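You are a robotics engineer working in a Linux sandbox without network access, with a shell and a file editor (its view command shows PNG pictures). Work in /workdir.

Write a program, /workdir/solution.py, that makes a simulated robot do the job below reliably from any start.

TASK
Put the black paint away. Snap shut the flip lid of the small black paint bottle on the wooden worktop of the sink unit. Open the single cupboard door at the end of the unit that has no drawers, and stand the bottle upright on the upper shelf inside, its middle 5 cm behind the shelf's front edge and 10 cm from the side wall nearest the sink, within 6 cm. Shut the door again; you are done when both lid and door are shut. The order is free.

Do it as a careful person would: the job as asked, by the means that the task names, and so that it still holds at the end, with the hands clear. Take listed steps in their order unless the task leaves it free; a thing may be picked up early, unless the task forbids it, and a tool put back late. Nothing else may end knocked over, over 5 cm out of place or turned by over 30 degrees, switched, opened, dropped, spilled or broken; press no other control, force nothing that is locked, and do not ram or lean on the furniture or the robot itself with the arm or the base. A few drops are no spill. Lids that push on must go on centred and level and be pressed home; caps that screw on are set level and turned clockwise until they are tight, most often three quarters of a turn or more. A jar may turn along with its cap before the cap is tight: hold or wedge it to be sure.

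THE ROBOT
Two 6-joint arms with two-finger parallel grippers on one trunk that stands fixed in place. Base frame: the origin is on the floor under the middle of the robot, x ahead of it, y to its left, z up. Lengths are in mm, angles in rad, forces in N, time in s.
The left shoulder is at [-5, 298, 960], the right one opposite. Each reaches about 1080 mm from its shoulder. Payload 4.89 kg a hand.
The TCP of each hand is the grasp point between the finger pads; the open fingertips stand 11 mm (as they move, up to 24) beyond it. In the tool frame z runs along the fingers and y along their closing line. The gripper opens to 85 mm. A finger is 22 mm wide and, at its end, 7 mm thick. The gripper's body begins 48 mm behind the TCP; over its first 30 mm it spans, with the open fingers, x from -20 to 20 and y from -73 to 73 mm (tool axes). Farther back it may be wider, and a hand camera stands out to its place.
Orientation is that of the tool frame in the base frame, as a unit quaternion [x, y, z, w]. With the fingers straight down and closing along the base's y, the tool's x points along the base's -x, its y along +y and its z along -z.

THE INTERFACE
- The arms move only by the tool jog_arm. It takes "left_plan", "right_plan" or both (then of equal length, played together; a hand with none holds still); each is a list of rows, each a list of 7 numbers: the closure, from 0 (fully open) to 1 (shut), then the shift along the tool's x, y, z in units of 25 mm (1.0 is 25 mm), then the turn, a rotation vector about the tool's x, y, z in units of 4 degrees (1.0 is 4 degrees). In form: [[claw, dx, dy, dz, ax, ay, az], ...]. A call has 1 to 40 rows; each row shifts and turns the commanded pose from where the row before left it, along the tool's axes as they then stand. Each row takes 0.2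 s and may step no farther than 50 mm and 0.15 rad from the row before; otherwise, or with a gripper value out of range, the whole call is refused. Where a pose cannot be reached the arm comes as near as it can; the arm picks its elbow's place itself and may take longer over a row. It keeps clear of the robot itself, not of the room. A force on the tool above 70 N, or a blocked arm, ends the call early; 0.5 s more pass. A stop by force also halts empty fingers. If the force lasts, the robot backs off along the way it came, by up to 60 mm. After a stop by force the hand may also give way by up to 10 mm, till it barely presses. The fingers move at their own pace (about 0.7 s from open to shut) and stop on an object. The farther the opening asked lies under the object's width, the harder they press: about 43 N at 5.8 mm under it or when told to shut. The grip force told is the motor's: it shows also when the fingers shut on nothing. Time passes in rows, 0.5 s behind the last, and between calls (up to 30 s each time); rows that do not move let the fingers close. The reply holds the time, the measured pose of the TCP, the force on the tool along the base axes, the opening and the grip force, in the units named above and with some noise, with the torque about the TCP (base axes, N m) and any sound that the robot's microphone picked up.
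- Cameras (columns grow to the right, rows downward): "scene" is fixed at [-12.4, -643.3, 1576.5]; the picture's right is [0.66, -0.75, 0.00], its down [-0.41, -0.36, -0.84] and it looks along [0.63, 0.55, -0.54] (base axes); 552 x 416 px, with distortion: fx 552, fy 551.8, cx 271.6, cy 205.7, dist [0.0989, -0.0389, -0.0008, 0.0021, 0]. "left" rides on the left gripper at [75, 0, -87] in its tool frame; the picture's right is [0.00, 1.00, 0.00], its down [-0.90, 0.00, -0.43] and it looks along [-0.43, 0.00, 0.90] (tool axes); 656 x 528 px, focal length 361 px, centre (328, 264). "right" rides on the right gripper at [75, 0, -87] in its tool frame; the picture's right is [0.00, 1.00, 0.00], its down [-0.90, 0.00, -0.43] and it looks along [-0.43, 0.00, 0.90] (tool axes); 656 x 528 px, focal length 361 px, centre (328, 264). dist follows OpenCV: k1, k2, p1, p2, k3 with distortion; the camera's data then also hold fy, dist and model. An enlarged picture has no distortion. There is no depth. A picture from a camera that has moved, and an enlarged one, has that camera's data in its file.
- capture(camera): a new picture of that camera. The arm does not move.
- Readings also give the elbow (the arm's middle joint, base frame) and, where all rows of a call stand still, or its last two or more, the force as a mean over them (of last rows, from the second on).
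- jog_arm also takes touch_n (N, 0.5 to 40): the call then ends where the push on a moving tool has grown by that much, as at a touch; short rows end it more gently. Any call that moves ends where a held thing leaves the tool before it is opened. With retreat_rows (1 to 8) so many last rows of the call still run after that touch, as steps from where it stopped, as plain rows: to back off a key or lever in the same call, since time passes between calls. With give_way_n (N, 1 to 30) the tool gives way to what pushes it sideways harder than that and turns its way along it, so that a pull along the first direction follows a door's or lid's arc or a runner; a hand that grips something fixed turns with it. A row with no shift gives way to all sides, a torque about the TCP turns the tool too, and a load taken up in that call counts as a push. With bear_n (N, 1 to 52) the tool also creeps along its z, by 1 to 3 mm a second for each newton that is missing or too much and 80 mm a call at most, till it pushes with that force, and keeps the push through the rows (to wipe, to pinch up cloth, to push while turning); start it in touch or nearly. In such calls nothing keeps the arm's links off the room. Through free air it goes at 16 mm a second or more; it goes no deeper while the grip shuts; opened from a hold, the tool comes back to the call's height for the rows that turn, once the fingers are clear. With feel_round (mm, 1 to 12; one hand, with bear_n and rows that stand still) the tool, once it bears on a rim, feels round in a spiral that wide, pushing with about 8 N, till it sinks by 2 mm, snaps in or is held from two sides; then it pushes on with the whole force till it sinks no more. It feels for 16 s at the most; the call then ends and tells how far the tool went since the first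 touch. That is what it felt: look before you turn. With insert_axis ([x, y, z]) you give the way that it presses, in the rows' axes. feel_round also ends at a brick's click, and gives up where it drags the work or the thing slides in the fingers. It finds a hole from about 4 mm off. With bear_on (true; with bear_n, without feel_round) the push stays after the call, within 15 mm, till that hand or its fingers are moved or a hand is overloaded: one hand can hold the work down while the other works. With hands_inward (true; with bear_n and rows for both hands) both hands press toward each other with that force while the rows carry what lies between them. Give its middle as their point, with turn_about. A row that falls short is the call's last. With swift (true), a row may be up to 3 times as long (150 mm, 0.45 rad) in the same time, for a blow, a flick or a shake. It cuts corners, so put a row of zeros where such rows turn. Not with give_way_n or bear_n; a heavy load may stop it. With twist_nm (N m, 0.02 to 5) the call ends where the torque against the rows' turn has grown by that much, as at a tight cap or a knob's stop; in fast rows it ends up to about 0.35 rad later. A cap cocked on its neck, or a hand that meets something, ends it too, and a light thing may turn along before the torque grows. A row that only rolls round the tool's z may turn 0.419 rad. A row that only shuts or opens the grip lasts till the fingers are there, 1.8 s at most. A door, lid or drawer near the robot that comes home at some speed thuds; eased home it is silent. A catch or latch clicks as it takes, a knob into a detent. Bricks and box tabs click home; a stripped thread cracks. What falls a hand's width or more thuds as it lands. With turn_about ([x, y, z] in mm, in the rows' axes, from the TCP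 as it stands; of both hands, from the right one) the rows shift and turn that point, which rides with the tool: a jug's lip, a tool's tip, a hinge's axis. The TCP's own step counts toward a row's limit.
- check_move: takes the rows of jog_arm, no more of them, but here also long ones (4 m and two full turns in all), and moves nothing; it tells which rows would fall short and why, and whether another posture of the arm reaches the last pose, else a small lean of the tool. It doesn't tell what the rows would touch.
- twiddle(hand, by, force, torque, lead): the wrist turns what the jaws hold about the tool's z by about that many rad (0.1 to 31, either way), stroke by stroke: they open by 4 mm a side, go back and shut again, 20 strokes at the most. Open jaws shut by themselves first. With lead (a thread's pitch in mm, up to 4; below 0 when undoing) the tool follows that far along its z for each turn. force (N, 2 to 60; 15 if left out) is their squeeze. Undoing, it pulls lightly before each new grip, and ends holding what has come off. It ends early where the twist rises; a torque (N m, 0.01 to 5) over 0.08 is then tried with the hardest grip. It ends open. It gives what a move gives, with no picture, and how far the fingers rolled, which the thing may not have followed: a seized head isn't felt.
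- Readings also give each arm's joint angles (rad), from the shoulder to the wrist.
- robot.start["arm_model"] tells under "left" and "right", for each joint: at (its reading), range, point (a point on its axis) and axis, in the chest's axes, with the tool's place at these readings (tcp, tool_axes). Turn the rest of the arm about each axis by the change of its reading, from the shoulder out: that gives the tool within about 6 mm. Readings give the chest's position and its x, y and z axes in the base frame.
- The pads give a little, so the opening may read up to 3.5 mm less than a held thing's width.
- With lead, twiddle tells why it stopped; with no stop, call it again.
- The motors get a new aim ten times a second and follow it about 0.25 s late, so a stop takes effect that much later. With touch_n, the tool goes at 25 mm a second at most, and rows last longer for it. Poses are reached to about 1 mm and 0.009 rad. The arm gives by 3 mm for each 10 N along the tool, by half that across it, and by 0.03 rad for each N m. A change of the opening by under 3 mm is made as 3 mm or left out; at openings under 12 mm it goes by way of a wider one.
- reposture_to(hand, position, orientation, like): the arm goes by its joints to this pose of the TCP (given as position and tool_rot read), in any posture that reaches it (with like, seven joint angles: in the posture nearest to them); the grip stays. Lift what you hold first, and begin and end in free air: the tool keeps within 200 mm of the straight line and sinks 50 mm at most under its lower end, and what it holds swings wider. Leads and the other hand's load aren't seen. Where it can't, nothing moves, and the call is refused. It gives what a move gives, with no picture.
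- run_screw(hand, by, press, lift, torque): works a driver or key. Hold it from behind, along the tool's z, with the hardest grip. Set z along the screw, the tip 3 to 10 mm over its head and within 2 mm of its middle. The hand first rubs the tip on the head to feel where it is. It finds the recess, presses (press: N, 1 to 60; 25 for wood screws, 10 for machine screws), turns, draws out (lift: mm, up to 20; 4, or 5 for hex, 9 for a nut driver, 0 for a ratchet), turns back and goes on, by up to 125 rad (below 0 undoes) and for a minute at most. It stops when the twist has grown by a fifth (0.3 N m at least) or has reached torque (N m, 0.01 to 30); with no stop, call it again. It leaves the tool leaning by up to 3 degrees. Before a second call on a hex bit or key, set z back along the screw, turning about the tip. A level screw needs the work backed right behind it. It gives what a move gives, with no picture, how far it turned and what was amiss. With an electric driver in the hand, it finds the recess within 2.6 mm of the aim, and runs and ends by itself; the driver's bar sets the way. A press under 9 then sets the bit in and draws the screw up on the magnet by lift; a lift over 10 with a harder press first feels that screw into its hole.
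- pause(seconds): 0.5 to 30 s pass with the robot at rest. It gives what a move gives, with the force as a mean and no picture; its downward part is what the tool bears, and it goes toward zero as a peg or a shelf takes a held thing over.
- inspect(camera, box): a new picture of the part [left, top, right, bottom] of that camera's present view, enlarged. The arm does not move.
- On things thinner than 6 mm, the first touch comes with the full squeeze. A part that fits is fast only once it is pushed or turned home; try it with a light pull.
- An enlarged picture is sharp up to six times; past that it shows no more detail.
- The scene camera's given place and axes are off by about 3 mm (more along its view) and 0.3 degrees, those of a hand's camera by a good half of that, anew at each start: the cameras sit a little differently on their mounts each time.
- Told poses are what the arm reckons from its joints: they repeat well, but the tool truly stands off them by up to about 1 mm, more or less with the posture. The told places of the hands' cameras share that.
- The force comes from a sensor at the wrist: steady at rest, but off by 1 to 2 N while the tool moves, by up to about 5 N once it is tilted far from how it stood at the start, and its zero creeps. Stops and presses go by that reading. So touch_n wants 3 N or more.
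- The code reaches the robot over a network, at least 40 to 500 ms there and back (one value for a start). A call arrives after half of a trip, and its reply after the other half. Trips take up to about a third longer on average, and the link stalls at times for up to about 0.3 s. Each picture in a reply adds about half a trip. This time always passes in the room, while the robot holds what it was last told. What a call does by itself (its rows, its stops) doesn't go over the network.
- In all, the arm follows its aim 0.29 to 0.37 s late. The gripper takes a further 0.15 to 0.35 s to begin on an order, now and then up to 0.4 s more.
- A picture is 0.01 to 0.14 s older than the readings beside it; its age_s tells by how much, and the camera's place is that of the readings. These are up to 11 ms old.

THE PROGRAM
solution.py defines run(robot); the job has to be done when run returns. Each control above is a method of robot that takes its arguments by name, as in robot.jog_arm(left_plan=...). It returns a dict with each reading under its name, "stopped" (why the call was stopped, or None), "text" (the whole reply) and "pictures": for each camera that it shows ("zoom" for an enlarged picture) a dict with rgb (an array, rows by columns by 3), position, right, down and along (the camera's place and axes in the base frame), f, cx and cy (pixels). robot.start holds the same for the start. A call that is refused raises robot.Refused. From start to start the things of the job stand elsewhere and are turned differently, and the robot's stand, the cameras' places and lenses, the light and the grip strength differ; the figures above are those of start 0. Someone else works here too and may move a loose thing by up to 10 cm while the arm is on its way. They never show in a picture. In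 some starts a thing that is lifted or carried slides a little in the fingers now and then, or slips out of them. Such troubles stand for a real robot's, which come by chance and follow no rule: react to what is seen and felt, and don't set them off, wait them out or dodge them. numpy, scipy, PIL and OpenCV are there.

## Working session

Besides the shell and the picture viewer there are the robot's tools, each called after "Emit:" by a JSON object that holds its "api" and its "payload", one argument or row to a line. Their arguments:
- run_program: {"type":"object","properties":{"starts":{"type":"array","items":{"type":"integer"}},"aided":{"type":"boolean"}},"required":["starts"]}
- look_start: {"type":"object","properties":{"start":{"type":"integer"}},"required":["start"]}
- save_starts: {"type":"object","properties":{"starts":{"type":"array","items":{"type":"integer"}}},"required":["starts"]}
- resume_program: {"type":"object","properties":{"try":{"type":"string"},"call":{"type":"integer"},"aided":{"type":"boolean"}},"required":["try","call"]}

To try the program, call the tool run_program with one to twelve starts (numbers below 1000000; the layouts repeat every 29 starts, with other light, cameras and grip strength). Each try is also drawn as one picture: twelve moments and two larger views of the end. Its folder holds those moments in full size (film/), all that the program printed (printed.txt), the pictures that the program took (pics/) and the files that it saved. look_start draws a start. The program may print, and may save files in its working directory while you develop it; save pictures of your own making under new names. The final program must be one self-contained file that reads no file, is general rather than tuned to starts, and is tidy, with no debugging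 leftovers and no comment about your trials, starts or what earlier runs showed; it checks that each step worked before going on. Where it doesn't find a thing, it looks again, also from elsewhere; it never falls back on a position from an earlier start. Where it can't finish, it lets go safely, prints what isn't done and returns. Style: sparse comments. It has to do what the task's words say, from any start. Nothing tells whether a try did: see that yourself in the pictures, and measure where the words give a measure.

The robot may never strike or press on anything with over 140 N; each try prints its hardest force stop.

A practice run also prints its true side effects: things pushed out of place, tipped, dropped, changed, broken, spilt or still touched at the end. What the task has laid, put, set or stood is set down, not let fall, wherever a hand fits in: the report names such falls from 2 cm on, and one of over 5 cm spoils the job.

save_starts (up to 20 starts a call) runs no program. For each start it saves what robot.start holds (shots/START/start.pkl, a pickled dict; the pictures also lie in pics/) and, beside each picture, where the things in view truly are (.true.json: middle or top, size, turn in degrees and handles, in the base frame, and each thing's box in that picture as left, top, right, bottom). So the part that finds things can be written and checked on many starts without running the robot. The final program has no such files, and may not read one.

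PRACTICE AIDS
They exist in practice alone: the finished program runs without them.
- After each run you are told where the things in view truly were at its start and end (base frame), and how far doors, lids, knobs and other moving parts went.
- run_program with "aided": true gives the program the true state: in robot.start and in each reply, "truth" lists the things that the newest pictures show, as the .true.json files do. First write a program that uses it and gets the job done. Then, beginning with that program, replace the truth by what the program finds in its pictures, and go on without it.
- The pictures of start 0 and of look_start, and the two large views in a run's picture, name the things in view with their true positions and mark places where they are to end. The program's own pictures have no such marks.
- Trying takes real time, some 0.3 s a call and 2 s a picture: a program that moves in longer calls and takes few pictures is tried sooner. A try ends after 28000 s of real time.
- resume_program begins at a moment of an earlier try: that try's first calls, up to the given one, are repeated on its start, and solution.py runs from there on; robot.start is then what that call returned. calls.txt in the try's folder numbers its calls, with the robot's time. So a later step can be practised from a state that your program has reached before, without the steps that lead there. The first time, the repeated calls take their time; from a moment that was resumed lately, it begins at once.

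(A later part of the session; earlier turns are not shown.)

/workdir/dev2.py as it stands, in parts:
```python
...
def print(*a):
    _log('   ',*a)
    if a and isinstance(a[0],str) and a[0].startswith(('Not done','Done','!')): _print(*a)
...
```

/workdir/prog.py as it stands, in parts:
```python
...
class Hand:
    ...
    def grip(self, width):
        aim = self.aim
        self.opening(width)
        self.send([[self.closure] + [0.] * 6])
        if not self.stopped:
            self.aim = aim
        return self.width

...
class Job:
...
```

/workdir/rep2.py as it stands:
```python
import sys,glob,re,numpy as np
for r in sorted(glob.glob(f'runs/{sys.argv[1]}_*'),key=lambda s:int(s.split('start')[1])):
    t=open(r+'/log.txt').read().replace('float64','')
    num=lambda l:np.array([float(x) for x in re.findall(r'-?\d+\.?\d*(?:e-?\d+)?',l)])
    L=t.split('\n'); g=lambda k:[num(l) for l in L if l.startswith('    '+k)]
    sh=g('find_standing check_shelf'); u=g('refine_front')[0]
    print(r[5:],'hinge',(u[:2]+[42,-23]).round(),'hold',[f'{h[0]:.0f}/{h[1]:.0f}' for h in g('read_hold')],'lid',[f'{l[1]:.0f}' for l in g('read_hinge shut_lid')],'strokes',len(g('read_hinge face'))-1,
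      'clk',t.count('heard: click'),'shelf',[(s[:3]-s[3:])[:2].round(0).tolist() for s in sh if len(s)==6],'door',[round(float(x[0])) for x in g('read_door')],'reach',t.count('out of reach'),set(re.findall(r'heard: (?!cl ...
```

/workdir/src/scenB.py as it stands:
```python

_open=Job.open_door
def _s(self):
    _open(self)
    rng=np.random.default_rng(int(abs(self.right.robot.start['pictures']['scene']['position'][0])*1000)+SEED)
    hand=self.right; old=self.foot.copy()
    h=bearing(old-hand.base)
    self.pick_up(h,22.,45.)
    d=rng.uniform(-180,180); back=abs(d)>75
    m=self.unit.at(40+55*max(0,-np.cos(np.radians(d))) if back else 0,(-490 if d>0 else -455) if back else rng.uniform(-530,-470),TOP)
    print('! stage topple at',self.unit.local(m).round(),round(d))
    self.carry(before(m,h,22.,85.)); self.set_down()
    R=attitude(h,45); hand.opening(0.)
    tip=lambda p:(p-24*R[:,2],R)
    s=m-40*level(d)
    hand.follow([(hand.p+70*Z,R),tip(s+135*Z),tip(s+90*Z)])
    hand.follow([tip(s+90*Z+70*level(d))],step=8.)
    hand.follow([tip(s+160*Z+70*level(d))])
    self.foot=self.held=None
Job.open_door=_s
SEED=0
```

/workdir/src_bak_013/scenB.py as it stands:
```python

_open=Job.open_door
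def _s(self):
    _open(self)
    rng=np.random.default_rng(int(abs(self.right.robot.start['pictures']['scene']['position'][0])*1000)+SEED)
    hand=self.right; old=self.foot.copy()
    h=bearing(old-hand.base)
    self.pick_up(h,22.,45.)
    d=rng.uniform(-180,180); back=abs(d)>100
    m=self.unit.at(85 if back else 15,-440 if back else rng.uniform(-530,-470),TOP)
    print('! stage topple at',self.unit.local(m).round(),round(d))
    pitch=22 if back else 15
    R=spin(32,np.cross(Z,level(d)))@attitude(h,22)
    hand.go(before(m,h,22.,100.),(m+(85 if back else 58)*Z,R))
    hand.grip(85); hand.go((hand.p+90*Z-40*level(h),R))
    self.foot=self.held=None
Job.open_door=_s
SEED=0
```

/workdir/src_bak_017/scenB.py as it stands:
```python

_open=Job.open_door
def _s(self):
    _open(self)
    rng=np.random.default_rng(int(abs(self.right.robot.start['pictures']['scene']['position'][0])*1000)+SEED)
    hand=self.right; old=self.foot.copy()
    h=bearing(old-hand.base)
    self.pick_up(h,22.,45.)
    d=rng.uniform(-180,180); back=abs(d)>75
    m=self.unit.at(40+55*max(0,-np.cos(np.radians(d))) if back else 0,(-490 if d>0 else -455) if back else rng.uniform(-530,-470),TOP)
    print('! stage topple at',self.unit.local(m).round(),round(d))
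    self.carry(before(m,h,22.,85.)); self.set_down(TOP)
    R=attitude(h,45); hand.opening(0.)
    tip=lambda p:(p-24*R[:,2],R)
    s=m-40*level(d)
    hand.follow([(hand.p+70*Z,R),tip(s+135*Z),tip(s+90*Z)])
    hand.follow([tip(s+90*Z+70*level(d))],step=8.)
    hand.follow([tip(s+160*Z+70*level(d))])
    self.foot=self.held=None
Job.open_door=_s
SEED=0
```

Emit:
{"api": "run_program", "payload": {
  "starts": [300997,684285,266628,848311,243691,254219,6270,12999,400962,412418,318111,319301]
}}

```text
start 300997: the program ran to its end; ended at 217 s after 98 calls; force stops 0; side effects: none; picture: runs/026_start300997/film.png
truly, at the start (base frame, mm): black paint flip lid middle [795.0, -107.0, 1016.0], turned to 110.0 degrees (shut 0.0, open 165.0); wash-up unit cupboard door middle [777.0, 158.0, 510.0], turned to 0.0 degrees (shut 0.0, open 94.0); black paint bottle middle [789.0, -86.0, 956.0], turned -164.0 degrees; black paint bottle's cap middle [789.0, -86.0, 999.0], turned -164.0 degrees
truly, at the end (base frame, mm): wash-up unit cupboard door middle [777.0, 158.0, 510.0], turned to 0.0 degrees (shut 0.0, open 94.0)
truly, parts that move: black paint flip lid turns from 0 (shut) to 165 (open) degrees: 110 at the start, -0 to 110 on the way, -0 at the end; wash-up unit cupboard door turns from 0 (shut) to 94 (open) degrees: 0 at the start, 0 to 79.9 on the way, 0 at the end; left wash-up unit sink cupboard door turns from 0 (shut) to 94 (open) degrees: 0 at the start, 0 to 0 on the way, 0 at the end
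Done: lid shut, bottle on the shelf, door shut.

start 684285: the program ran to its end; ended at 202 s after 92 calls; force stops 0; side effects: none; picture: runs/026_start684285/film.png
truly, at the start (base frame, mm): black paint flip lid middle [698.0, -235.0, 1016.0], turned to 110.0 degrees (shut 0.0, open 165.0); wash-up unit cupboard door middle [727.0, 158.0, 510.0], turned to 0.0 degrees (shut 0.0, open 94.0); black paint bottle middle [720.0, -235.0, 956.0], turned 90.0 degrees; black paint bottle's cap middle [720.0, -235.0, 999.0], turned 90.0 degrees
truly, at the end (base frame, mm): wash-up unit cupboard door middle [727.0, 158.0, 510.0], turned to 0.0 degrees (shut 0.0, open 94.0)
truly, parts that move: black paint flip lid turns from 0 (shut) to 165 (open) degrees: 110 at the start, -0 to 110 on the way, -0 at the end; wash-up unit cupboard door turns from 0 (shut) to 94 (open) degrees: 0 at the start, 0 to 75.6 on the way, 0 at the end; left wash-up unit sink cupboard door turns from 0 (shut) to 94 (open) degrees: 0 at the start, 0 to 0 on the way, 0 at the end
Done: lid shut, bottle on the shelf, door shut.

start 266628: the program ran to its end; ended at 198 s after 101 calls; force stops 0; side effects: none; picture: runs/026_start266628/film.png
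truly, at the start (base frame, mm): black paint flip lid middle [782.0, -166.0, 1016.0], turned to 110.0 degrees (shut 0.0, open 165.0); wash-up unit cupboard door middle [777.0, 108.0, 510.0], turned to 0.0 degrees (shut 0.0, open 94.0); black paint bottle middle [798.0, -151.0, 956.0], turned 132.0 degrees; black paint bottle's cap middle [798.0, -151.0, 999.0], turned 132.0 degrees
truly, at the end (base frame, mm): wash-up unit cupboard door middle [777.0, 108.0, 510.0], turned to -0.0 degrees (shut 0.0, open 94.0)
truly, parts that move: black paint flip lid turns from 0 (shut) to 165 (open) degrees: 110 at the start, -0 to 110 on the way, -0 at the end; wash-up unit cupboard door turns from 0 (shut) to 94 (open) degrees: 0 at the start, 0 to 79.7 on the way, -0 at the end; left wash-up unit sink cupboard door turns from 0 (shut) to 94 (open) degrees: 0 at the start, 0 to 0 on the way, 0 at the end
Done: lid shut, bottle on the shelf, door shut.

start 848311: the program ran to its end; ended at 163 s after 88 calls; force stops 0; side effects: none; picture: runs/026_start848311/film.png
truly, at the start (base frame, mm): black paint flip lid middle [748.0, -165.0, 1016.0], turned to 110.0 degrees (shut 0.0, open 165.0); wash-up unit cupboard door middle [777.0, 208.0, 510.0], turned to 0.0 degrees (shut 0.0, open 94.0); black paint bottle middle [770.0, -165.0, 956.0], turned 90.0 degrees; black paint bottle's cap middle [770.0, -165.0, 999.0], turned 90.0 degrees
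truly, at the end (base frame, mm): wash-up unit cupboard door middle [777.0, 208.0, 510.0], turned to 0.0 degrees (shut 0.0, open 94.0)
truly, parts that move: black paint flip lid turns from 0 (shut) to 165 (open) degrees: 110 at the start, -0 to 110 on the way, -0 at the end; wash-up unit cupboard door turns from 0 (shut) to 94 (open) degrees: 0 at the start, 0 to 80.2 on the way, 0 at the end; left wash-up unit sink cupboard door turns from 0 (shut) to 94 (open) degrees: 0 at the start, 0 to 0 on the way, 0 at the end
Done: lid shut, bottle on the shelf, door shut.

start 243691: the program ran to its end; ended at 189 s after 102 calls; force stops 0; side effects: none; picture: runs/026_start243691/film.png
truly, at the start (base frame, mm): black paint flip lid middle [767.0, -105.0, 1016.0], turned to 110.0 degrees (shut 0.0, open 165.0); wash-up unit cupboard door middle [777.0, 158.0, 510.0], turned to 0.0 degrees (shut 0.0, open 94.0); black paint bottle middle [753.0, -89.0, 956.0], turned -138.0 degrees; black paint bottle's cap middle [753.0, -89.0, 999.0], turned -138.0 degrees
truly, at the end (base frame, mm): wash-up unit cupboard door middle [777.0, 157.0, 510.0], turned to 0.0 degrees (shut 0.0, open 94.0)
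truly, parts that move: black paint flip lid turns from 0 (shut) to 165 (open) degrees: 110 at the start, -0 to 110 on the way, -0 at the end; wash-up unit cupboard door turns from 0 (shut) to 94 (open) degrees: 0 at the start, 0 to 79.9 on the way, 0 at the end; left wash-up unit sink cupboard door turns from 0 (shut) to 94 (open) degrees: 0 at the start, 0 to 0 on the way, 0 at the end
Done: lid shut, bottle on the shelf, door shut.

start 254219: the program ran to its end; ended at 163 s after 88 calls; force stops 0; side effects: none; picture: runs/026_start254219/film.png
truly, at the start (base frame, mm): black paint flip lid middle [719.0, -72.0, 1016.0], turned to 110.0 degrees (shut 0.0, open 165.0); wash-up unit cupboard door middle [727.0, 158.0, 510.0], turned to 0.0 degrees (shut 0.0, open 94.0); black paint bottle middle [737.0, -61.0, 956.0], turned 121.0 degrees; black paint bottle's cap middle [737.0, -61.0, 999.0], turned 121.0 degrees; rag middle [889.0, 201.0, 913.0], its own corners [[1066.0, 43.0, 914.0], [1045.0, 366.0, 913.0], [723.0, 352.0, 914.0], [743.0, 29.0, 913.0]], 100% lying open
truly, at the end (base frame, mm): wash-up unit cupboard door middle [727.0, 158.0, 510.0], turned to 0.0 degrees (shut 0.0, open 94.0)
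truly, parts that move: black paint flip lid turns from 0 (shut) to 165 (open) degrees: 110 at the start, -0 to 110 on the way, -0 at the end; wash-up unit cupboard door turns from 0 (shut) to 94 (open) degrees: 0 at the start, 0 to 75.3 on the way, 0 at the end; left wash-up unit sink cupboard door turns from 0 (shut) to 94 (open) degrees: 0 at the start, 0 to 0 on the way, 0 at the end
Done: lid shut, bottle on the shelf, door shut.

start 6270: the program ran to its end; ended at 210 s after 108 calls; force stops 0; side effects: none; picture: runs/026_start6270/film.png
truly, at the start (base frame, mm): black paint flip lid middle [795.0, -107.0, 1016.0], turned to 110.0 degrees (shut 0.0, open 165.0); wash-up unit cupboard door middle [777.0, 158.0, 510.0], turned to 0.0 degrees (shut 0.0, open 94.0); black paint bottle middle [789.0, -86.0, 956.0], turned -164.0 degrees; black paint bottle's cap middle [789.0, -86.0, 999.0], turned -164.0 degrees
truly, at the end (base frame, mm): wash-up unit cupboard door middle [777.0, 158.0, 510.0], turned to -0.0 degrees (shut 0.0, open 94.0)
truly, parts that move: black paint flip lid turns from 0 (shut) to 165 (open) degrees: 110 at the start, -0 to 110 on the way, -0 at the end; wash-up unit cupboard door turns from 0 (shut) to 94 (open) degrees: 0 at the start, 0 to 79.8 on the way, -0 at the end; left wash-up unit sink cupboard door turns from 0 (shut) to 94 (open) degrees: 0 at the start, 0 to 0 on the way, 0 at the end
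Done: lid shut, bottle on the shelf, door shut.

start 12999: the program ran to its end; ended at 178 s after 92 calls; force stops 0; side effects: none; picture: runs/026_start12999/film.png
truly, at the start (base frame, mm): black paint flip lid middle [773.0, -150.0, 1016.0], turned to 110.0 degrees (shut 0.0, open 165.0); wash-up unit cupboard door middle [777.0, 158.0, 510.0], turned to 0.0 degrees (shut 0.0, open 94.0); black paint bottle middle [754.0, -161.0, 956.0], turned -61.0 degrees; black paint bottle's cap middle [754.0, -161.0, 999.0], turned -61.0 degrees
truly, at the end (base frame, mm): wash-up unit cupboard door middle [777.0, 158.0, 510.0], turned to 0.0 degrees (shut 0.0, open 94.0)
truly, parts that move: black paint flip lid turns from 0 (shut) to 165 (open) degrees: 110 at the start, -0 to 110 on the way, -0 at the end; wash-up unit cupboard door turns from 0 (shut) to 94 (open) degrees: 0 at the start, 0 to 79.7 on the way, 0 at the end; left wash-up unit sink cupboard door turns from 0 (shut) to 94 (open) degrees: 0 at the start, 0 to 0 on the way, 0 at the end
Done: lid shut, bottle on the shelf, door shut.

start 400962: the program ran to its end; ended at 187 s after 112 calls; force stops 0; side effects: none; picture: runs/026_start400962/film.png
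truly, at the start (base frame, mm): black paint flip lid middle [753.0, -172.0, 1016.0], turned to 110.0 degrees (shut 0.0, open 165.0); wash-up unit cupboard door middle [727.0, 58.0, 510.0], turned to 0.0 degrees (shut 0.0, open 94.0); black paint bottle middle [741.0, -154.0, 956.0], turned -145.0 degrees; black paint bottle's cap middle [741.0, -154.0, 999.0], turned -145.0 degrees
truly, at the end (base frame, mm): wash-up unit cupboard door middle [727.0, 58.0, 510.0], turned to 0.0 degrees (shut 0.0, open 94.0)
truly, parts that move: black paint flip lid turns from 0 (shut) to 165 (open) degrees: 110 at the start, -0 to 110 on the way, -0 at the end; wash-up unit cupboard door turns from 0 (shut) to 94 (open) degrees: 0 at the start, 0 to 76.1 on the way, 0 at the end; left wash-up unit sink cupboard door turns from 0 (shut) to 94 (open) degrees: 0 at the start, 0 to 0 on the way, 0 at the end
Done: lid shut, bottle on the shelf, door shut.

start 412418: the program ran to its end; ended at 167 s after 98 calls; force stops 0; side effects: none; picture: runs/026_start412418/film.png
truly, at the start (base frame, mm): black paint flip lid middle [782.0, -131.0, 1016.0], turned to 110.0 degrees (shut 0.0, open 165.0); wash-up unit cupboard door middle [777.0, 158.0, 510.0], turned to 0.0 degrees (shut 0.0, open 94.0); black paint bottle middle [800.0, -143.0, 956.0], turned 55.0 degrees; black paint bottle's cap middle [800.0, -143.0, 999.0], turned 55.0 degrees
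truly, at the end (base frame, mm): wash-up unit cupboard door middle [777.0, 158.0, 510.0], turned to -0.0 degrees (shut 0.0, open 94.0)
truly, parts that move: black paint flip lid turns from 0 (shut) to 165 (open) degrees: 110 at the start, -0 to 110 on the way, -0 at the end; wash-up unit cupboard door turns from 0 (shut) to 94 (open) degrees: 0 at the start, 0 to 79.5 on the way, -0 at the end; left wash-up unit sink cupboard door turns from 0 (shut) to 94 (open) degrees: 0 at the start, 0 to 0 on the way, 0 at the end
Done: lid shut, bottle on the shelf, door shut.

start 318111: the program ran to its end; ended at 170 s after 96 calls; force stops 0; side effects: none; picture: runs/026_start318111/film.png
truly, at the start (base frame, mm): black paint flip lid middle [757.0, -231.0, 1016.0], turned to 110.0 degrees (shut 0.0, open 165.0); wash-up unit cupboard door middle [777.0, 108.0, 510.0], turned to 0.0 degrees (shut 0.0, open 94.0); black paint bottle middle [760.0, -210.0, 956.0], turned 172.0 degrees; black paint bottle's cap middle [760.0, -210.0, 999.0], turned 172.0 degrees
truly, at the end (base frame, mm): wash-up unit cupboard door middle [777.0, 108.0, 510.0], turned to 0.0 degrees (shut 0.0, open 94.0)
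truly, parts that move: black paint flip lid turns from 0 (shut) to 165 (open) degrees: 110 at the start, -0 to 110 on the way, -0 at the end; wash-up unit cupboard door turns from 0 (shut) to 94 (open) degrees: 0 at the start, 0 to 80.4 on the way, 0 at the end; left wash-up unit sink cupboard door turns from 0 (shut) to 94 (open) degrees: 0 at the start, 0 to 0 on the way, 0 at the end
Done: lid shut, bottle on the shelf, door shut.

start 319301: the program ran to its end; ended at 166 s after 84 calls; force stops 0; side effects: black bottle tipped; black bottle was dropped, not set down; picture: runs/026_start319301/film.png
truly, at the start (base frame, mm): black paint flip lid middle [866.0, -175.0, 1016.0], turned to 110.0 degrees (shut 0.0, open 165.0); wash-up unit cupboard door middle [877.0, 108.0, 510.0], turned to 0.0 degrees (shut 0.0, open 94.0); black paint bottle middle [886.0, -182.0, 956.0], turned 71.0 degrees
truly, at the end (base frame, mm): wash-up unit cupboard door middle [877.0, 108.0, 510.0], turned to 0.0 degrees (shut 0.0, open 94.0)
truly, parts that move: black paint flip lid turns from 0 (shut) to 165 (open) degrees: 110 at the start, -0 to 110 on the way, 0 at the end; wash-up unit cupboard door turns from 0 (shut) to 94 (open) degrees: 0 at the start, 0 to 79.5 on the way, 0 at the end; left wash-up unit sink cupboard door turns from 0 (shut) to 94 (open) degrees: 0 at the start, 0 to 0 on the way, 0 at the end
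! lost: the bottle slipped out of the fingers [-124.3 -536.1  991.3]
Not done: shelving the bottle (the bottle is not in sight).
```

```bash
cd /workdir && python rep2.py 026; grep -A9 "grip clasp" runs/026_start319301/log.txt | tail -10 | cut -c1-250; echo; for r in runs/01[89]_* runs/02[456]_*; do echo $r $(grep -E "grip clasp|carry (pick_up|shelve|stand_on)" $r/log.txt | tail -6 | awk '{for(i=1;i<=NF;i++) if($i=="w") printf "%s/%s ", $(i+1),$(i+2)}') $(grep read_hold $r/log.txt | tail -1 | cut -d'[' -f2); done
```

```text
026_start6270 hinge [768. 407.] hold ['50/0', '50/0', '42/0', '42/-0', '42/-0'] lid ['0'] strokes 3 clk 2 shelf [[1.0, 1.0]] door [36, 36, 0] reach 0  
026_start12999 hinge [770. 406.] hold ['45/0', '45/0', '48/-2'] lid ['0'] strokes 2 clk 2 shelf [[-10.0, -3.0]] door [36, 36, 0] reach 0  
026_start243691 hinge [768. 408.] hold ['42/1', '42/-0', '41/-1'] lid ['0'] strokes 4 clk 2 shelf [[1.0, 0.0]] door [36, 36, 0] reach 0  
026_start254219 hinge [718. 406.] hold ['42/-1', '42/-1', '43/0'] lid ['0'] strokes 2 clk 2 shelf [[-1.0, 0.0]] door [36, 36, 0] reach 0  
026_start266628 hinge [770. 357.] hold ['54/0', '54/-0', '46/-1', '45/-1', '45/-1'] lid ['0'] strokes 2 clk 2 shelf [[-9.0, -1.0]] door [36, 36, 0] reach 0  
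026_start300997 hinge [770. 407.] hold ['43/-0', '46/-2', '48/-2'] lid ['0'] strokes 3 clk 2 shelf [[-2.0, -1.0]] door [36, 36, 0] reach 0  
026_start318111 hinge [767. 359.] hold ['44/-0', '44/-0', '44/-1'] lid ['0'] strokes 3 clk 2 shelf [[-7.0, -1.0]] door [36, 36, 0] reach 0  
026_start319301 hinge [869. 356.] hold ['40/-1'] lid ['2'] strokes 2 clk 2 shelf [] door [36, 36, 0] reach 0 {'heard: thud, thud, thud, thud stopped in row '} ['! lost: the bottle slipped out of the fingers [-124.3 -536.1  991.3]', 'Not done: shelving the bottle (the bottle is not in sight).']
026_start400962 hinge [720. 308.] hold ['48/0', '48/0', '46/-2', '46/-2', '46/-1'] lid ['2'] strokes 4 clk 2 shelf [[-0.0, -1.0]] door [36, 36, 0] reach 0  
026_start412418 hinge [768. 407.] hold ['50/0', '51/0', '43/0', '42/0', '42/0'] lid ['2'] strokes 1 clk 2 shelf [[-2.0, 1.0]] door [36, 36, 0] reach 0  
026_start684285 hinge [718. 409.] hold ['41/0', '46/-0', '48/-2'] lid ['0'] strokes 2 clk 2 shelf [[-1.0, -2.0]] door [36, 36, 0] reach 0  
026_start848311 hinge [767. 460.] hold ['45/-3', '45/-2', '45/-1'] lid ['0'] strokes 2 clk 2 shelf [[-4.0, 1.0]] door [36, 36, 0] reach 0  
#54 grip clasp r 106.8 [885.9, -180.2, 951.3] F [-2.5, -2.3, 1.4] w 32.0 23.9 
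#55 carry pick_up r 108.3 [886.4, -180.5, 992.5] F [-1.3, -2.9, -0.6] w 32.0 24.1 
#56 pic12 right review_hold _r 
    read_hold pickup [40.5 -0.6]
#57 carry shelve r 111.5 [745.3, -180.3, 991.3] F [-0.4, -2.8, 0.8] w 0.0 19.6 heard: thud, thud, thud, thud stopped in row 5 (right hand): the held thing left the tool; the commanded pose is now the measured one  cpu1.0
    ! lost: the bottle slipped out of the fingers [-124.3 -536.1  991.3]
#58 overlook find_bottle r 113.6 [609.6, -64.1, 1130.2] F [-1.2, -2.3, 1.2] w 85.1 0.0 
#59 pic13 right overlook find_bottle 
    find_standing find_bottle None [1019.5  -63.9  910. ]
    find_lying find_bottle None

runs/018_start87 31.9/27.7 31.9/28.1 31.9/28.0 31.9/27.4 31.9/27.6 31.9/27.8 42. -0.8]
runs/018_start88 31.6/32.7 31.6/33.0 31.6/33.2 31.6/32.7 31.6/32.4 31.6/33.2 42. -0.8]
runs/018_start89 32.5/39.4 32.5/39.5 32.5/39.5 32.5/38.8 32.5/39.7 32.5/39.7 43. 0.]
runs/018_start90 31.1/31.5 31.1/32.0 31.1/32.0 31.1/32.1 31.1/31.9 31.1/32.4 42.5 -0.8]
runs/018_start91 31.2/36.5 31.2/36.8 31.2/37.2 31.2/37.0 31.2/37.1 31.2/36.8 40. -2.2]
runs/018_start92 32.5/34.8 32.5/34.8 32.5/34.8 32.5/34.9 32.5/34.5 32.5/35.0 45. 0.]
runs/018_start93 32.3/24.7 32.3/24.7 32.3/25.0 32.3/24.9 32.3/25.3 32.3/24.9 43. 0.]
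runs/018_start94 31.2/33.9 31.2/33.5 31.2/34.1 31.2/33.9 31.2/34.0 31.2/34.1 41. -0.8]
runs/018_start95 31.5/23.9 31.5/23.9 31.5/24.2 31.5/23.7 31.5/23.7 31.5/23.6 43. 0.]
runs/018_start96 32.4/41.2 32.4/40.7 32.4/41.3 32.4/41.0 32.4/40.6 32.4/40.9 43.5 -0.8]
runs/018_start97 31.1/29.8 31.1/29.5 31.1/29.7 31.1/29.6 31.1/29.8 31.1/30.1 51. -3.]
runs/018_start98 32.0/20.7 32.0/20.8 31.6/21.3 31.6/20.6 31.6/20.7 31.6/20.7 49.5 -3.8]
runs/019_start290004 31.9/26.4 31.9/26.3 31.9/26.9 31.9/26.8 31.9/26.4 31.9/26.6 42.5 0. ]
runs/019_start290008 32.4/32.0 32.4/31.7 32.4/31.9 32.4/31.8 31.5/31.9 31.5/31.8 40. -1.5]
runs/019_start2912 31.7/25.7 31.7/26.0 31.7/25.5 31.7/26.5 31.7/26.1 31.7/26.0 40. -0.8]
runs/019_start2913 31.5/28.5 31.5/27.4 31.5/28.1 31.5/27.7 31.5/28.2 31.5/28.2 42. 0.]
runs/019_start2914 31.3/36.1 31.3/35.6 31.3/36.1 31.3/36.0 31.3/36.0 31.3/35.6 42.5 0. ]
runs/019_start2915 32.5/19.8 32.5/19.6 32.5/19.2 32.5/18.9 32.5/19.5 32.5/19.3 42. -0.8]
runs/019_start2916 32.4/36.6 32.4/36.5 32.4/36.2 32.4/36.5 32.4/36.3 32.4/35.8 43.5 -0.8]
runs/019_start2917 32.6/32.4 32.6/32.5 32.6/32.8 32.6/33.3 32.6/32.6 32.6/32.2 44. 1.5]
runs/019_start2918 32.8/24.8 32.8/25.0 32.8/24.5 32.8/25.1 32.8/24.8 32.8/24.9 40.5 1.5]
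runs/019_start2919 31.6/39.0 31.6/39.1 31.6/38.9 31.6/38.4 31.6/39.2 31.6/38.6 43. -0.8]
runs/019_start580011 31.6/25.1 31.3/41.5 31.3/41.6 31.3/42.0 31.3/42.2 31.3/42.4 72.5 22.5]
runs/019_start870003 31.2/39.1 31.2/38.7 31.2/38.5 31.2/39.4 31.2/39.1 31.2/39.5 45.5 -0.8]
runs/024_start101447 32.4/6.8 32.4/23.7 32.4/23.6 32.4/23.7 32.4/23.9 32.4/23.9 42.5 -0.1]
runs/024_start218058 33.2/17.3 32.8/37.0 32.8/36.9 32.8/36.9 32.8/37.1 32.8/36.5 44.5 0.3]
runs/024_start290008 32.4/31.5 32.4/31.8 32.1/31.6 32.1/32.4 32.1/31.2 32.1/31.3 40.5 0. ]
runs/024_start300997 31.9/9.6 32.3/10.0 31.9/7.9 32.3/25.5 32.3/26.0 0.0/21.1
runs/024_start476213 32.4/9.8 32.0/29.5 32.0/29.6 32.0/29.3 32.0/29.6 31.6/29.7 40.5 -0.5]
runs/024_start488360 31.8/23.7 31.8/23.6 31.8/23.9 31.8/24.4 31.8/23.3 31.8/23.6 43. 0.8]
runs/024_start580011 31.6/41.7 31.6/41.5 31.6/41.5 31.6/41.7 31.6/42.4 31.6/41.8 41. -1.]
runs/024_start58002 31.7/29.7 32.4/29.1 32.4/29.1 32.4/28.8 32.4/28.7 32.4/29.0 44. -0.1]
runs/024_start684285 32.0/10.2 32.0/25.6 31.0/8.2 25.2/25.3 24.8/25.7 24.8/25.6 87. 0.7]
runs/024_start709493 31.5/21.5 31.5/21.7 31.5/21.5 31.5/21.7 31.5/21.3 31.5/21.4 40.5 0.3]
runs/024_start887838 31.6/28.6 31.6/28.7 31.6/28.8 31.6/29.3 31.6/28.6 31.6/29.1 44. -0.8]
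runs/024_start894369 31.6/31.0 32.8/30.0 32.8/29.5 32.8/29.6 32.8/30.0 32.8/29.7 41.5 0. ]
runs/025_start139607 32.3/20.9 32.3/20.6 32.3/20.9 32.3/20.9 32.3/20.6 32.3/20.3 41.5 -0.1]
runs/025_start196690 32.4/29.8 31.2/29.1 31.2/28.7 31.2/29.2 31.2/29.0 31.2/29.3 45.5 -0.8]
runs/025_start27825 31.2/33.7 31.2/33.5 31.2/33.4 31.2/33.7 31.2/33.9 31.2/34.5 43. -0.8]
runs/025_start306211 32.4/35.9 32.4/36.3 32.4/36.0 31.6/37.1 31.6/37.5 31.6/36.9 40. -0.1]
runs/025_start348946 33.3/15.4 32.4/39.1 32.4/39.3 32.4/39.4 32.4/38.9 32.4/39.8 43. -0.1]
runs/025_start414802 32.9/26.1 32.5/25.0 32.5/25.2 32.5/25.4 32.5/25.5 32.5/25.2 42.5 0. ]
runs/025_start471521 31.5/23.0 31.5/22.8 31.5/22.7 31.5/22.9 31.5/22.6 31.5/23.1 41. -0.]
runs/025_start476773 31.9/11.8 31.5/31.8 31.5/31.5 31.5/31.4 31.5/32.0 31.5/31.4 42. 0.2]
runs/025_start534081 32.0/18.0 31.7/41.3 31.7/41.8 31.7/41.9 31.7/42.3 31.7/41.4 42.5 -0.6]
runs/025_start726548 31.2/42.7 31.2/42.5 31.2/43.1 31.2/43.3 31.2/42.5 31.2/42.8 44.5 -0.1]
runs/025_start743057 32.3/19.0 31.3/43.1 31.3/42.8 31.3/43.5 31.3/42.6 31.3/43.1 41. -0.7]
runs/025_start778608 32.8/19.2 32.4/41.3 32.4/41.7 32.4/41.5 32.4/41.8 32.4/41.8 42.5 -0.4]
runs/026_start12999 31.7/26.1 31.7/27.3 31.7/25.8 31.7/26.7 31.7/26.5 31.7/26.2 48.5 -1.8]
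runs/026_start243691 32.0/22.9 32.0/22.9 32.0/23.0 32.0/22.4 32.0/22.8 32.0/23.3 41. -1.]
runs/026_start254219 32.0/13.5 32.4/37.6 32.4/36.9 32.4/36.8 32.4/36.5 32.4/36.8 43. 0.1]
runs/026_start266628 32.8/22.8 32.8/22.7 32.8/22.9 32.8/22.1 32.8/22.6 32.8/22.9 45. -0.8]
runs/026_start300997 32.3/25.4 31.5/24.0 31.5/24.4 31.5/24.5 31.5/24.5 31.5/24.0 48.5 -2.2]
runs/026_start318111 31.2/43.7 31.2/44.0 31.2/43.8 31.2/43.9 31.2/43.8 31.2/44.0 44.5 -0.6]
runs/026_start319301 33.3/9.2 32.8/8.7 32.0/23.9 32.0/24.1 0.0/19.6 40.5 -0.6]
runs/026_start400962 32.4/31.5 31.3/31.8 31.3/32.1 31.3/31.6 31.3/31.8 31.3/31.5 45.5 -1.1]
runs/026_start412418 32.5/32.7 32.5/32.5 32.5/32.7 32.5/32.5 32.5/32.4 32.5/32.7 42.5 0.1]
runs/026_start6270 32.9/23.6 32.5/23.3 32.5/23.7 32.5/23.8 32.5/23.9 32.5/23.9 42. -0.1]
runs/026_start684285 32.0/9.9 32.0/26.3 32.0/26.0 31.7/25.5 31.3/25.6 31.3/25.9 47.5 -2.3]
runs/026_start848311 31.2/37.7 31.2/37.6 31.2/37.8 31.2/38.4 31.2/37.8 31.2/37.4 45. -1.3]
```

View /workdir/runs/026_start319301/film.png

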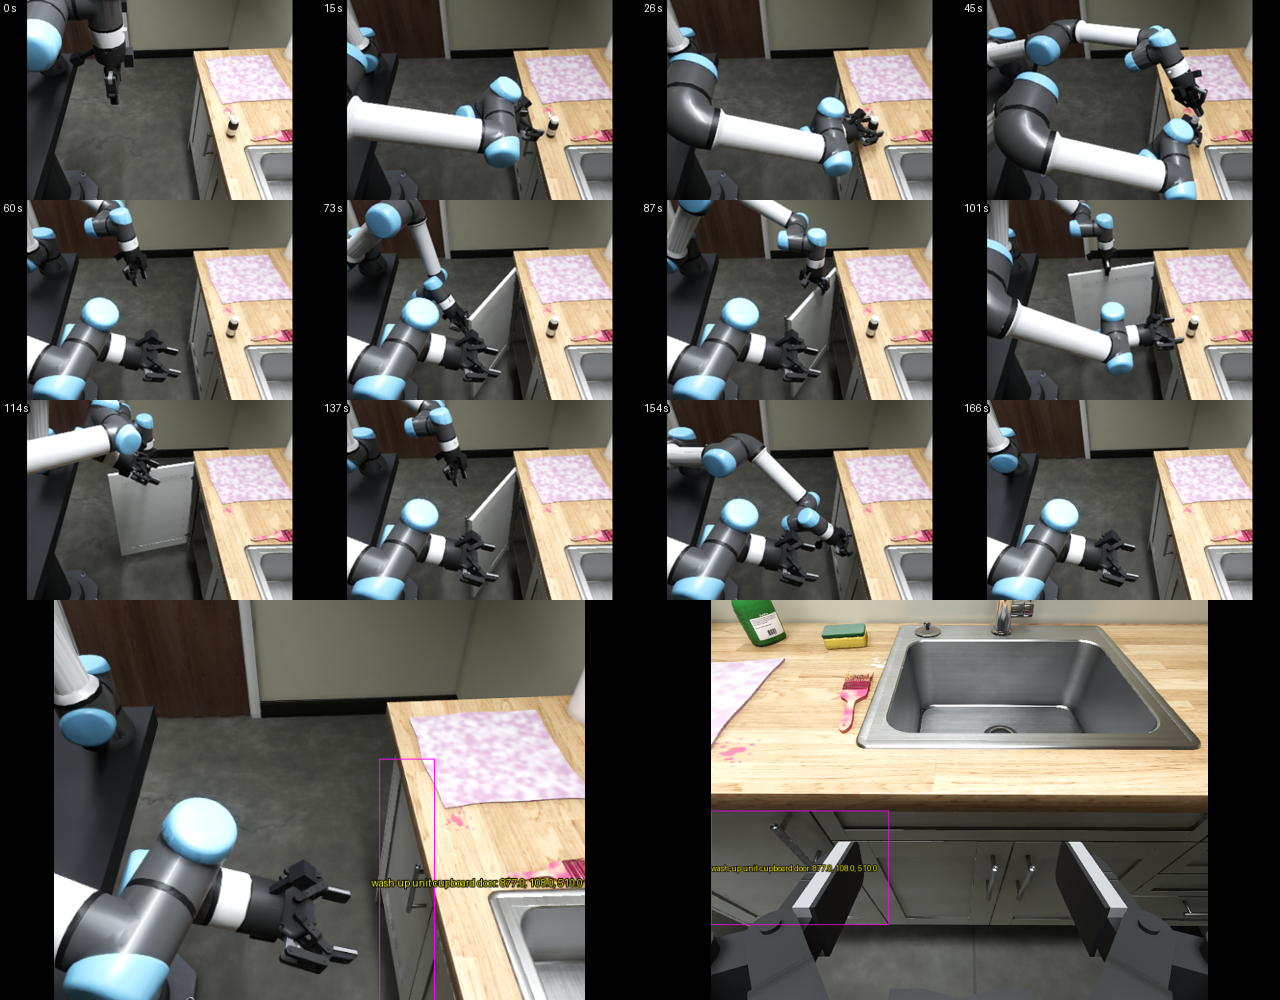

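```bash
cd /workdir && cat prog.py dev2.py src/scenB.py > solution.py
```

```text
(no output)
```

Emit:
{"api": "run_program", "payload": {
  "starts": [0,2,3,11,12,16]
}}

```text
start 0: the program ran to its end; ended at 298 s after 131 calls; force stops 0; side effects: none; picture: runs/027_start0/film.png
truly, at the start (base frame, mm): black paint flip lid middle [698.0, -223.0, 1016.0], turned to 110.0 degrees (shut 0.0, open 165.0); wash-up unit cupboard door middle [727.0, 158.0, 510.0], turned to 0.0 degrees (shut 0.0, open 94.0); black paint bottle middle [720.0, -223.0, 956.0], turned 90.0 degrees; black paint bottle's cap middle [720.0, -223.0, 999.0], turned 90.0 degrees
truly, at the end (base frame, mm): wash-up unit cupboard door middle [727.0, 158.0, 510.0], turned to -0.0 degrees (shut 0.0, open 94.0)
truly, parts that move: black paint flip lid turns from 0 (shut) to 165 (open) degrees: 110 at the start, -0 to 110 on the way, -0 at the end; wash-up unit cupboard door turns from 0 (shut) to 94 (open) degrees: 0 at the start, 0 to 75.2 on the way, -0 at the end; left wash-up unit sink cupboard door turns from 0 (shut) to 94 (open) degrees: 0 at the start, 0 to 0 on the way, 0 at the end
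! stage topple at [   0. -507.  910.] -60
Done: lid shut, bottle on the shelf, door shut.

start 2: the program ran to its end; ended at 249 s after 134 calls; force stops 0; side effects: none; picture: runs/027_start2/film.png
truly, at the start (base frame, mm): black paint flip lid middle [782.0, -166.0, 1016.0], turned to 110.0 degrees (shut 0.0, open 165.0); wash-up unit cupboard door middle [777.0, 108.0, 510.0], turned to 0.0 degrees (shut 0.0, open 94.0); black paint bottle middle [798.0, -151.0, 956.0], turned 132.0 degrees; black paint bottle's cap middle [798.0, -151.0, 999.0], turned 132.0 degrees
truly, at the end (base frame, mm): wash-up unit cupboard door middle [777.0, 107.0, 510.0], turned to 0.0 degrees (shut 0.0, open 94.0)
truly, parts that move: black paint flip lid turns from 0 (shut) to 165 (open) degrees: 110 at the start, -0 to 110 on the way, -0 at the end; wash-up unit cupboard door turns from 0 (shut) to 94 (open) degrees: 0 at the start, 0 to 80.1 on the way, 0 at the end; left wash-up unit sink cupboard door turns from 0 (shut) to 94 (open) degrees: 0 at the start, 0 to 0 on the way, 0 at the end
! stage topple at [   0. -505.  910.] -48
Done: lid shut, bottle on the shelf, door shut.

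start 3: the program ran to its end; ended at 233 s after 125 calls; force stops 0; side effects: none; picture: runs/027_start3/film.png
truly, at the start (base frame, mm): black paint flip lid middle [748.0, -165.0, 1016.0], turned to 110.0 degrees (shut 0.0, open 165.0); wash-up unit cupboard door middle [777.0, 208.0, 510.0], turned to 0.0 degrees (shut 0.0, open 94.0); black paint bottle middle [770.0, -165.0, 956.0], turned 90.0 degrees; black paint bottle's cap middle [770.0, -165.0, 999.0], turned 90.0 degrees
truly, at the end (base frame, mm): wash-up unit cupboard door middle [777.0, 208.0, 510.0], turned to 0.0 degrees (shut 0.0, open 94.0)
truly, parts that move: black paint flip lid turns from 0 (shut) to 165 (open) degrees: 110 at the start, -0 to 110 on the way, -0 at the end; wash-up unit cupboard door turns from 0 (shut) to 94 (open) degrees: 0 at the start, 0 to 79.5 on the way, 0 at the end; left wash-up unit sink cupboard door turns from 0 (shut) to 94 (open) degrees: 0 at the start, 0 to 0 on the way, 0 at the end; plant sprayer trigger turns from 0 (shut) to 20 (open) degrees: -0 at the start, -0 to -0 on the way, -0 at the end
! stage topple at [  90. -455.  910.] -155
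Done: lid shut, bottle on the shelf, door shut.

start 11: the program ran to its end; ended at 199 s after 122 calls; force stops 0; side effects: none; picture: runs/027_start11/film.png
truly, at the start (base frame, mm): black paint flip lid middle [866.0, -175.0, 1016.0], turned to 110.0 degrees (shut 0.0, open 165.0); wash-up unit cupboard door middle [877.0, 108.0, 510.0], turned to 0.0 degrees (shut 0.0, open 94.0); black paint bottle middle [886.0, -182.0, 956.0], turned 71.0 degrees
truly, at the end (base frame, mm): wash-up unit cupboard door middle [877.0, 108.0, 510.0], turned to 0.0 degrees (shut 0.0, open 94.0)
truly, parts that move: black paint flip lid turns from 0 (shut) to 165 (open) degrees: 110 at the start, -0 to 110 on the way, -0 at the end; wash-up unit cupboard door turns from 0 (shut) to 94 (open) degrees: 0 at the start, 0 to 80.4 on the way, 0 at the end; left wash-up unit sink cupboard door turns from 0 (shut) to 94 (open) degrees: 0 at the start, 0 to 0 on the way, 0 at the end
! stage topple at [  53. -455.  910.] -103
Done: lid shut, bottle on the shelf, door shut.

start 12: the program ran to its end; ended at 239 s after 129 calls; force stops 0; side effects: none; picture: runs/027_start12/film.png
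truly, at the start (base frame, mm): black paint flip lid middle [726.0, -184.0, 1016.0], turned to 110.0 degrees (shut 0.0, open 165.0); wash-up unit cupboard door middle [727.0, 58.0, 510.0], turned to 0.0 degrees (shut 0.0, open 94.0); black paint bottle middle [748.0, -184.0, 956.0], turned 91.0 degrees; black paint bottle's cap middle [748.0, -184.0, 999.0], turned 91.0 degrees
truly, at the end (base frame, mm): wash-up unit cupboard door middle [727.0, 58.0, 510.0], turned to -0.0 degrees (shut 0.0, open 94.0)
truly, parts that move: black paint flip lid turns from 0 (shut) to 165 (open) degrees: 110 at the start, -0 to 110 on the way, -0 at the end; wash-up unit cupboard door turns from 0 (shut) to 94 (open) degrees: 0 at the start, 0 to 75.9 on the way, -0 at the end; left wash-up unit sink cupboard door turns from 0 (shut) to 94 (open) degrees: 0 at the start, 0 to 0 on the way, 0 at the end
! stage topple at [  82. -490.  910.] 139
Done: lid shut, bottle on the shelf, door shut.

start 16: the program ran to its end; ended at 251 s after 124 calls; force stops 0; side effects: none; picture: runs/027_start16/film.png
truly, at the start (base frame, mm): black paint flip lid middle [717.0, -245.0, 1016.0], turned to 110.0 degrees (shut 0.0, open 165.0); wash-up unit cupboard door middle [727.0, 58.0, 510.0], turned to 0.0 degrees (shut 0.0, open 94.0); black paint bottle middle [702.0, -260.0, 956.0], turned -45.0 degrees; black paint bottle's cap middle [702.0, -260.0, 999.0], turned -45.0 degrees
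truly, at the end (base frame, mm): wash-up unit cupboard door middle [727.0, 58.0, 510.0], turned to 0.0 degrees (shut 0.0, open 94.0)
truly, parts that move: black paint flip lid turns from 0 (shut) to 165 (open) degrees: 110 at the start, -0 to 110 on the way, -0 at the end; wash-up unit cupboard door turns from 0 (shut) to 94 (open) degrees: 0 at the start, 0 to 76 on the way, 0 at the end; left wash-up unit sink cupboard door turns from 0 (shut) to 94 (open) degrees: 0 at the start, 0 to 0 on the way, 0 at the end
! stage topple at [  55. -490.  910.] 105
Done: lid shut, bottle on the shelf, door shut.
```

```bash
cd /workdir && python rep2.py 027 && cat > src/scenD.py <<'E'

_rv=Job.review_hold
def _v(self):
    who=[x.function for x in _insp.stack(0)[1:4]]
    seen=self.__dict__.setdefault('seen',set())
    key=tuple(who[:2])
    if who[0]=='pick_up' and key not in seen:
        seen.add(key); print('! stage slide',key)
        self.right.grip(38.); print('!',self.right.grip(0.))
    _rv(self)
Job.review_hold=_v
E
cat prog.py dev2.py src/scenD.py > solution.py
```

```text
027_start0 hinge [717. 408.] hold ['45/0', '45/-0', '46/-0', '42/-0', '42/-0', '42/0'] lid ['0'] strokes 2 clk 2 shelf [[-1.0, 1.0]] door [36, 36, 0] reach 0  ['! stage topple at [   0. -507.  910.] -60']
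027_start2 hinge [769. 358.] hold ['45/1', '49/-0', '47/-0', '44/-0', '44/-1', '43/-0'] lid ['0'] strokes 2 clk 2 shelf [[-2.0, 1.0]] door [36, 36, 0] reach 0  ['! stage topple at [   0. -505.  910.] -48']
027_start3 hinge [768. 456.] hold ['44/-0', '43/0', '49/1', '49/1', '42/1', '41/-0', '41/0'] lid ['0'] strokes 2 clk 2 shelf [[2.0, 2.0]] door [36, 36, 0] reach 2  ['! stage topple at [  90. -455.  910.] -155']
027_start11 hinge [868. 361.] hold ['44/1', '44/1', '50/0', '50/0', '42/-0', '42/-0', '43/0'] lid ['0'] strokes 2 clk 2 shelf [[-2.0, 2.0]] door [36, 36, 0] reach 3  ['! stage topple at [  53. -455.  910.] -103']
027_start12 hinge [718. 311.] hold ['45/0', '46/1', '46/1', '42/1', '42/0', '42/-0'] lid ['0'] strokes 2 clk 2 shelf [[-2.0, -1.0]] door [36, 36, 0] reach 0  ['! stage topple at [  82. -490.  910.] 139']
027_start16 hinge [719. 310.] hold ['45/0', '46/0', '42/-1', '48/-4', '51/-6', '51/-0'] lid ['2'] strokes 1 clk 2 shelf [[-6.0, 2.0]] door [36, 36, 0] reach 0  ['! stage topple at [  55. -490.  910.] 105']
```

Emit:
{"api": "run_program", "payload": {
  "starts": [2,12,15,16]
}}

```text
start 2: the program ran to its end; ended at 225 s after 133 calls; force stops 0; side effects: none; picture: runs/028_start2/film.png
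truly, at the start (base frame, mm): black paint flip lid middle [782.0, -166.0, 1016.0], turned to 110.0 degrees (shut 0.0, open 165.0); wash-up unit cupboard door middle [777.0, 108.0, 510.0], turned to 0.0 degrees (shut 0.0, open 94.0); black paint bottle middle [798.0, -151.0, 956.0], turned 132.0 degrees; black paint bottle's cap middle [798.0, -151.0, 999.0], turned 132.0 degrees
truly, at the end (base frame, mm): wash-up unit cupboard door middle [777.0, 108.0, 510.0], turned to 0.0 degrees (shut 0.0, open 94.0)
truly, parts that move: black paint flip lid turns from 0 (shut) to 165 (open) degrees: 110 at the start, -0 to 110 on the way, -0 at the end; wash-up unit cupboard door turns from 0 (shut) to 94 (open) degrees: 0 at the start, 0 to 80.1 on the way, 0 at the end; left wash-up unit sink cupboard door turns from 0 (shut) to 94 (open) degrees: 0 at the start, 0 to 0 on the way, 0 at the end
! stage slide ('pick_up', 'bring_near')
! 27.5
! stage slide ('pick_up', 'shelve')
! 25.3
Done: lid shut, bottle on the shelf, door shut.

start 12: the program ran to its end; ended at 216 s after 134 calls; force stops 0; side effects: none; picture: runs/028_start12/film.png
truly, at the start (base frame, mm): black paint flip lid middle [726.0, -184.0, 1016.0], turned to 110.0 degrees (shut 0.0, open 165.0); wash-up unit cupboard door middle [727.0, 58.0, 510.0], turned to 0.0 degrees (shut 0.0, open 94.0); black paint bottle middle [748.0, -184.0, 956.0], turned 91.0 degrees; black paint bottle's cap middle [748.0, -184.0, 999.0], turned 91.0 degrees
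truly, at the end (base frame, mm): wash-up unit cupboard door middle [727.0, 58.0, 510.0], turned to -0.0 degrees (shut 0.0, open 94.0)
truly, parts that move: black paint flip lid turns from 0 (shut) to 165 (open) degrees: 110 at the start, -0 to 110 on the way, -0 at the end; wash-up unit cupboard door turns from 0 (shut) to 94 (open) degrees: 0 at the start, 0 to 75.8 on the way, -0 at the end; left wash-up unit sink cupboard door turns from 0 (shut) to 94 (open) degrees: 0 at the start, 0 to 0 on the way, 0 at the end
! stage slide ('pick_up', 'bring_near')
! 28.3
! stage slide ('pick_up', 'shelve')
! 25.6
Done: lid shut, bottle on the shelf, door shut.

start 15: the program ran to its end; ended at 240 s after 140 calls; force stops 0; side effects: none; picture: runs/028_start15/film.png
truly, at the start (base frame, mm): black paint flip lid middle [818.0, -74.0, 1016.0], turned to 110.0 degrees (shut 0.0, open 165.0); wash-up unit cupboard door middle [777.0, 158.0, 510.0], turned to 0.0 degrees (shut 0.0, open 94.0); black paint bottle middle [799.0, -64.0, 956.0], turned -117.0 degrees; black paint bottle's cap middle [799.0, -64.0, 999.0], turned -117.0 degrees
truly, at the end (base frame, mm): wash-up unit cupboard door middle [777.0, 157.0, 510.0], turned to 0.0 degrees (shut 0.0, open 94.0)
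truly, parts that move: black paint flip lid turns from 0 (shut) to 165 (open) degrees: 110 at the start, -0 to 110 on the way, -0 at the end; wash-up unit cupboard door turns from 0 (shut) to 94 (open) degrees: 0 at the start, 0 to 79.8 on the way, 0 at the end; left wash-up unit sink cupboard door turns from 0 (shut) to 94 (open) degrees: 0 at the start, 0 to 0 on the way, 0 at the end
! stage slide ('pick_up', 'bring_near')
! 27.5
! stage slide ('pick_up', 'shelve')
! 25.2
Done: lid shut, bottle on the shelf, door shut.

start 16: the program ran to its end; ended at 163 s after 86 calls; force stops 0; side effects: black bottle tipped; black bottle was dropped, not set down; black paint bottle was let fall 100 cm into its place; picture: runs/028_start16/film.png
truly, at the start (base frame, mm): black paint flip lid middle [717.0, -245.0, 1016.0], turned to 110.0 degrees (shut 0.0, open 165.0); wash-up unit cupboard door middle [727.0, 58.0, 510.0], turned to 0.0 degrees (shut 0.0, open 94.0); black paint bottle middle [702.0, -260.0, 956.0], turned -45.0 degrees; black paint bottle's cap middle [702.0, -260.0, 999.0], turned -45.0 degrees
truly, at the end (base frame, mm): wash-up unit cupboard door middle [727.0, 58.0, 510.0], turned to -0.0 degrees (shut 0.0, open 94.0); black paint bottle middle [430.0, -79.0, 17.0], turned -4.0 degrees
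truly, parts that move: black paint flip lid turns from 0 (shut) to 165 (open) degrees: 110 at the start, -0 to 110 on the way, 0 at the end; wash-up unit cupboard door turns from 0 (shut) to 94 (open) degrees: 0 at the start, 0 to 76.1 on the way, -0 at the end; left wash-up unit sink cupboard door turns from 0 (shut) to 94 (open) degrees: 0 at the start, 0 to 0 on the way, 0 at the end
! stage slide ('pick_up', 'shelve')
! 25.2
! lost: the bottle is no longer where it was [-130.5 -585.9 1003.2]
Not done: shelving the bottle (the bottle is not in sight).
```

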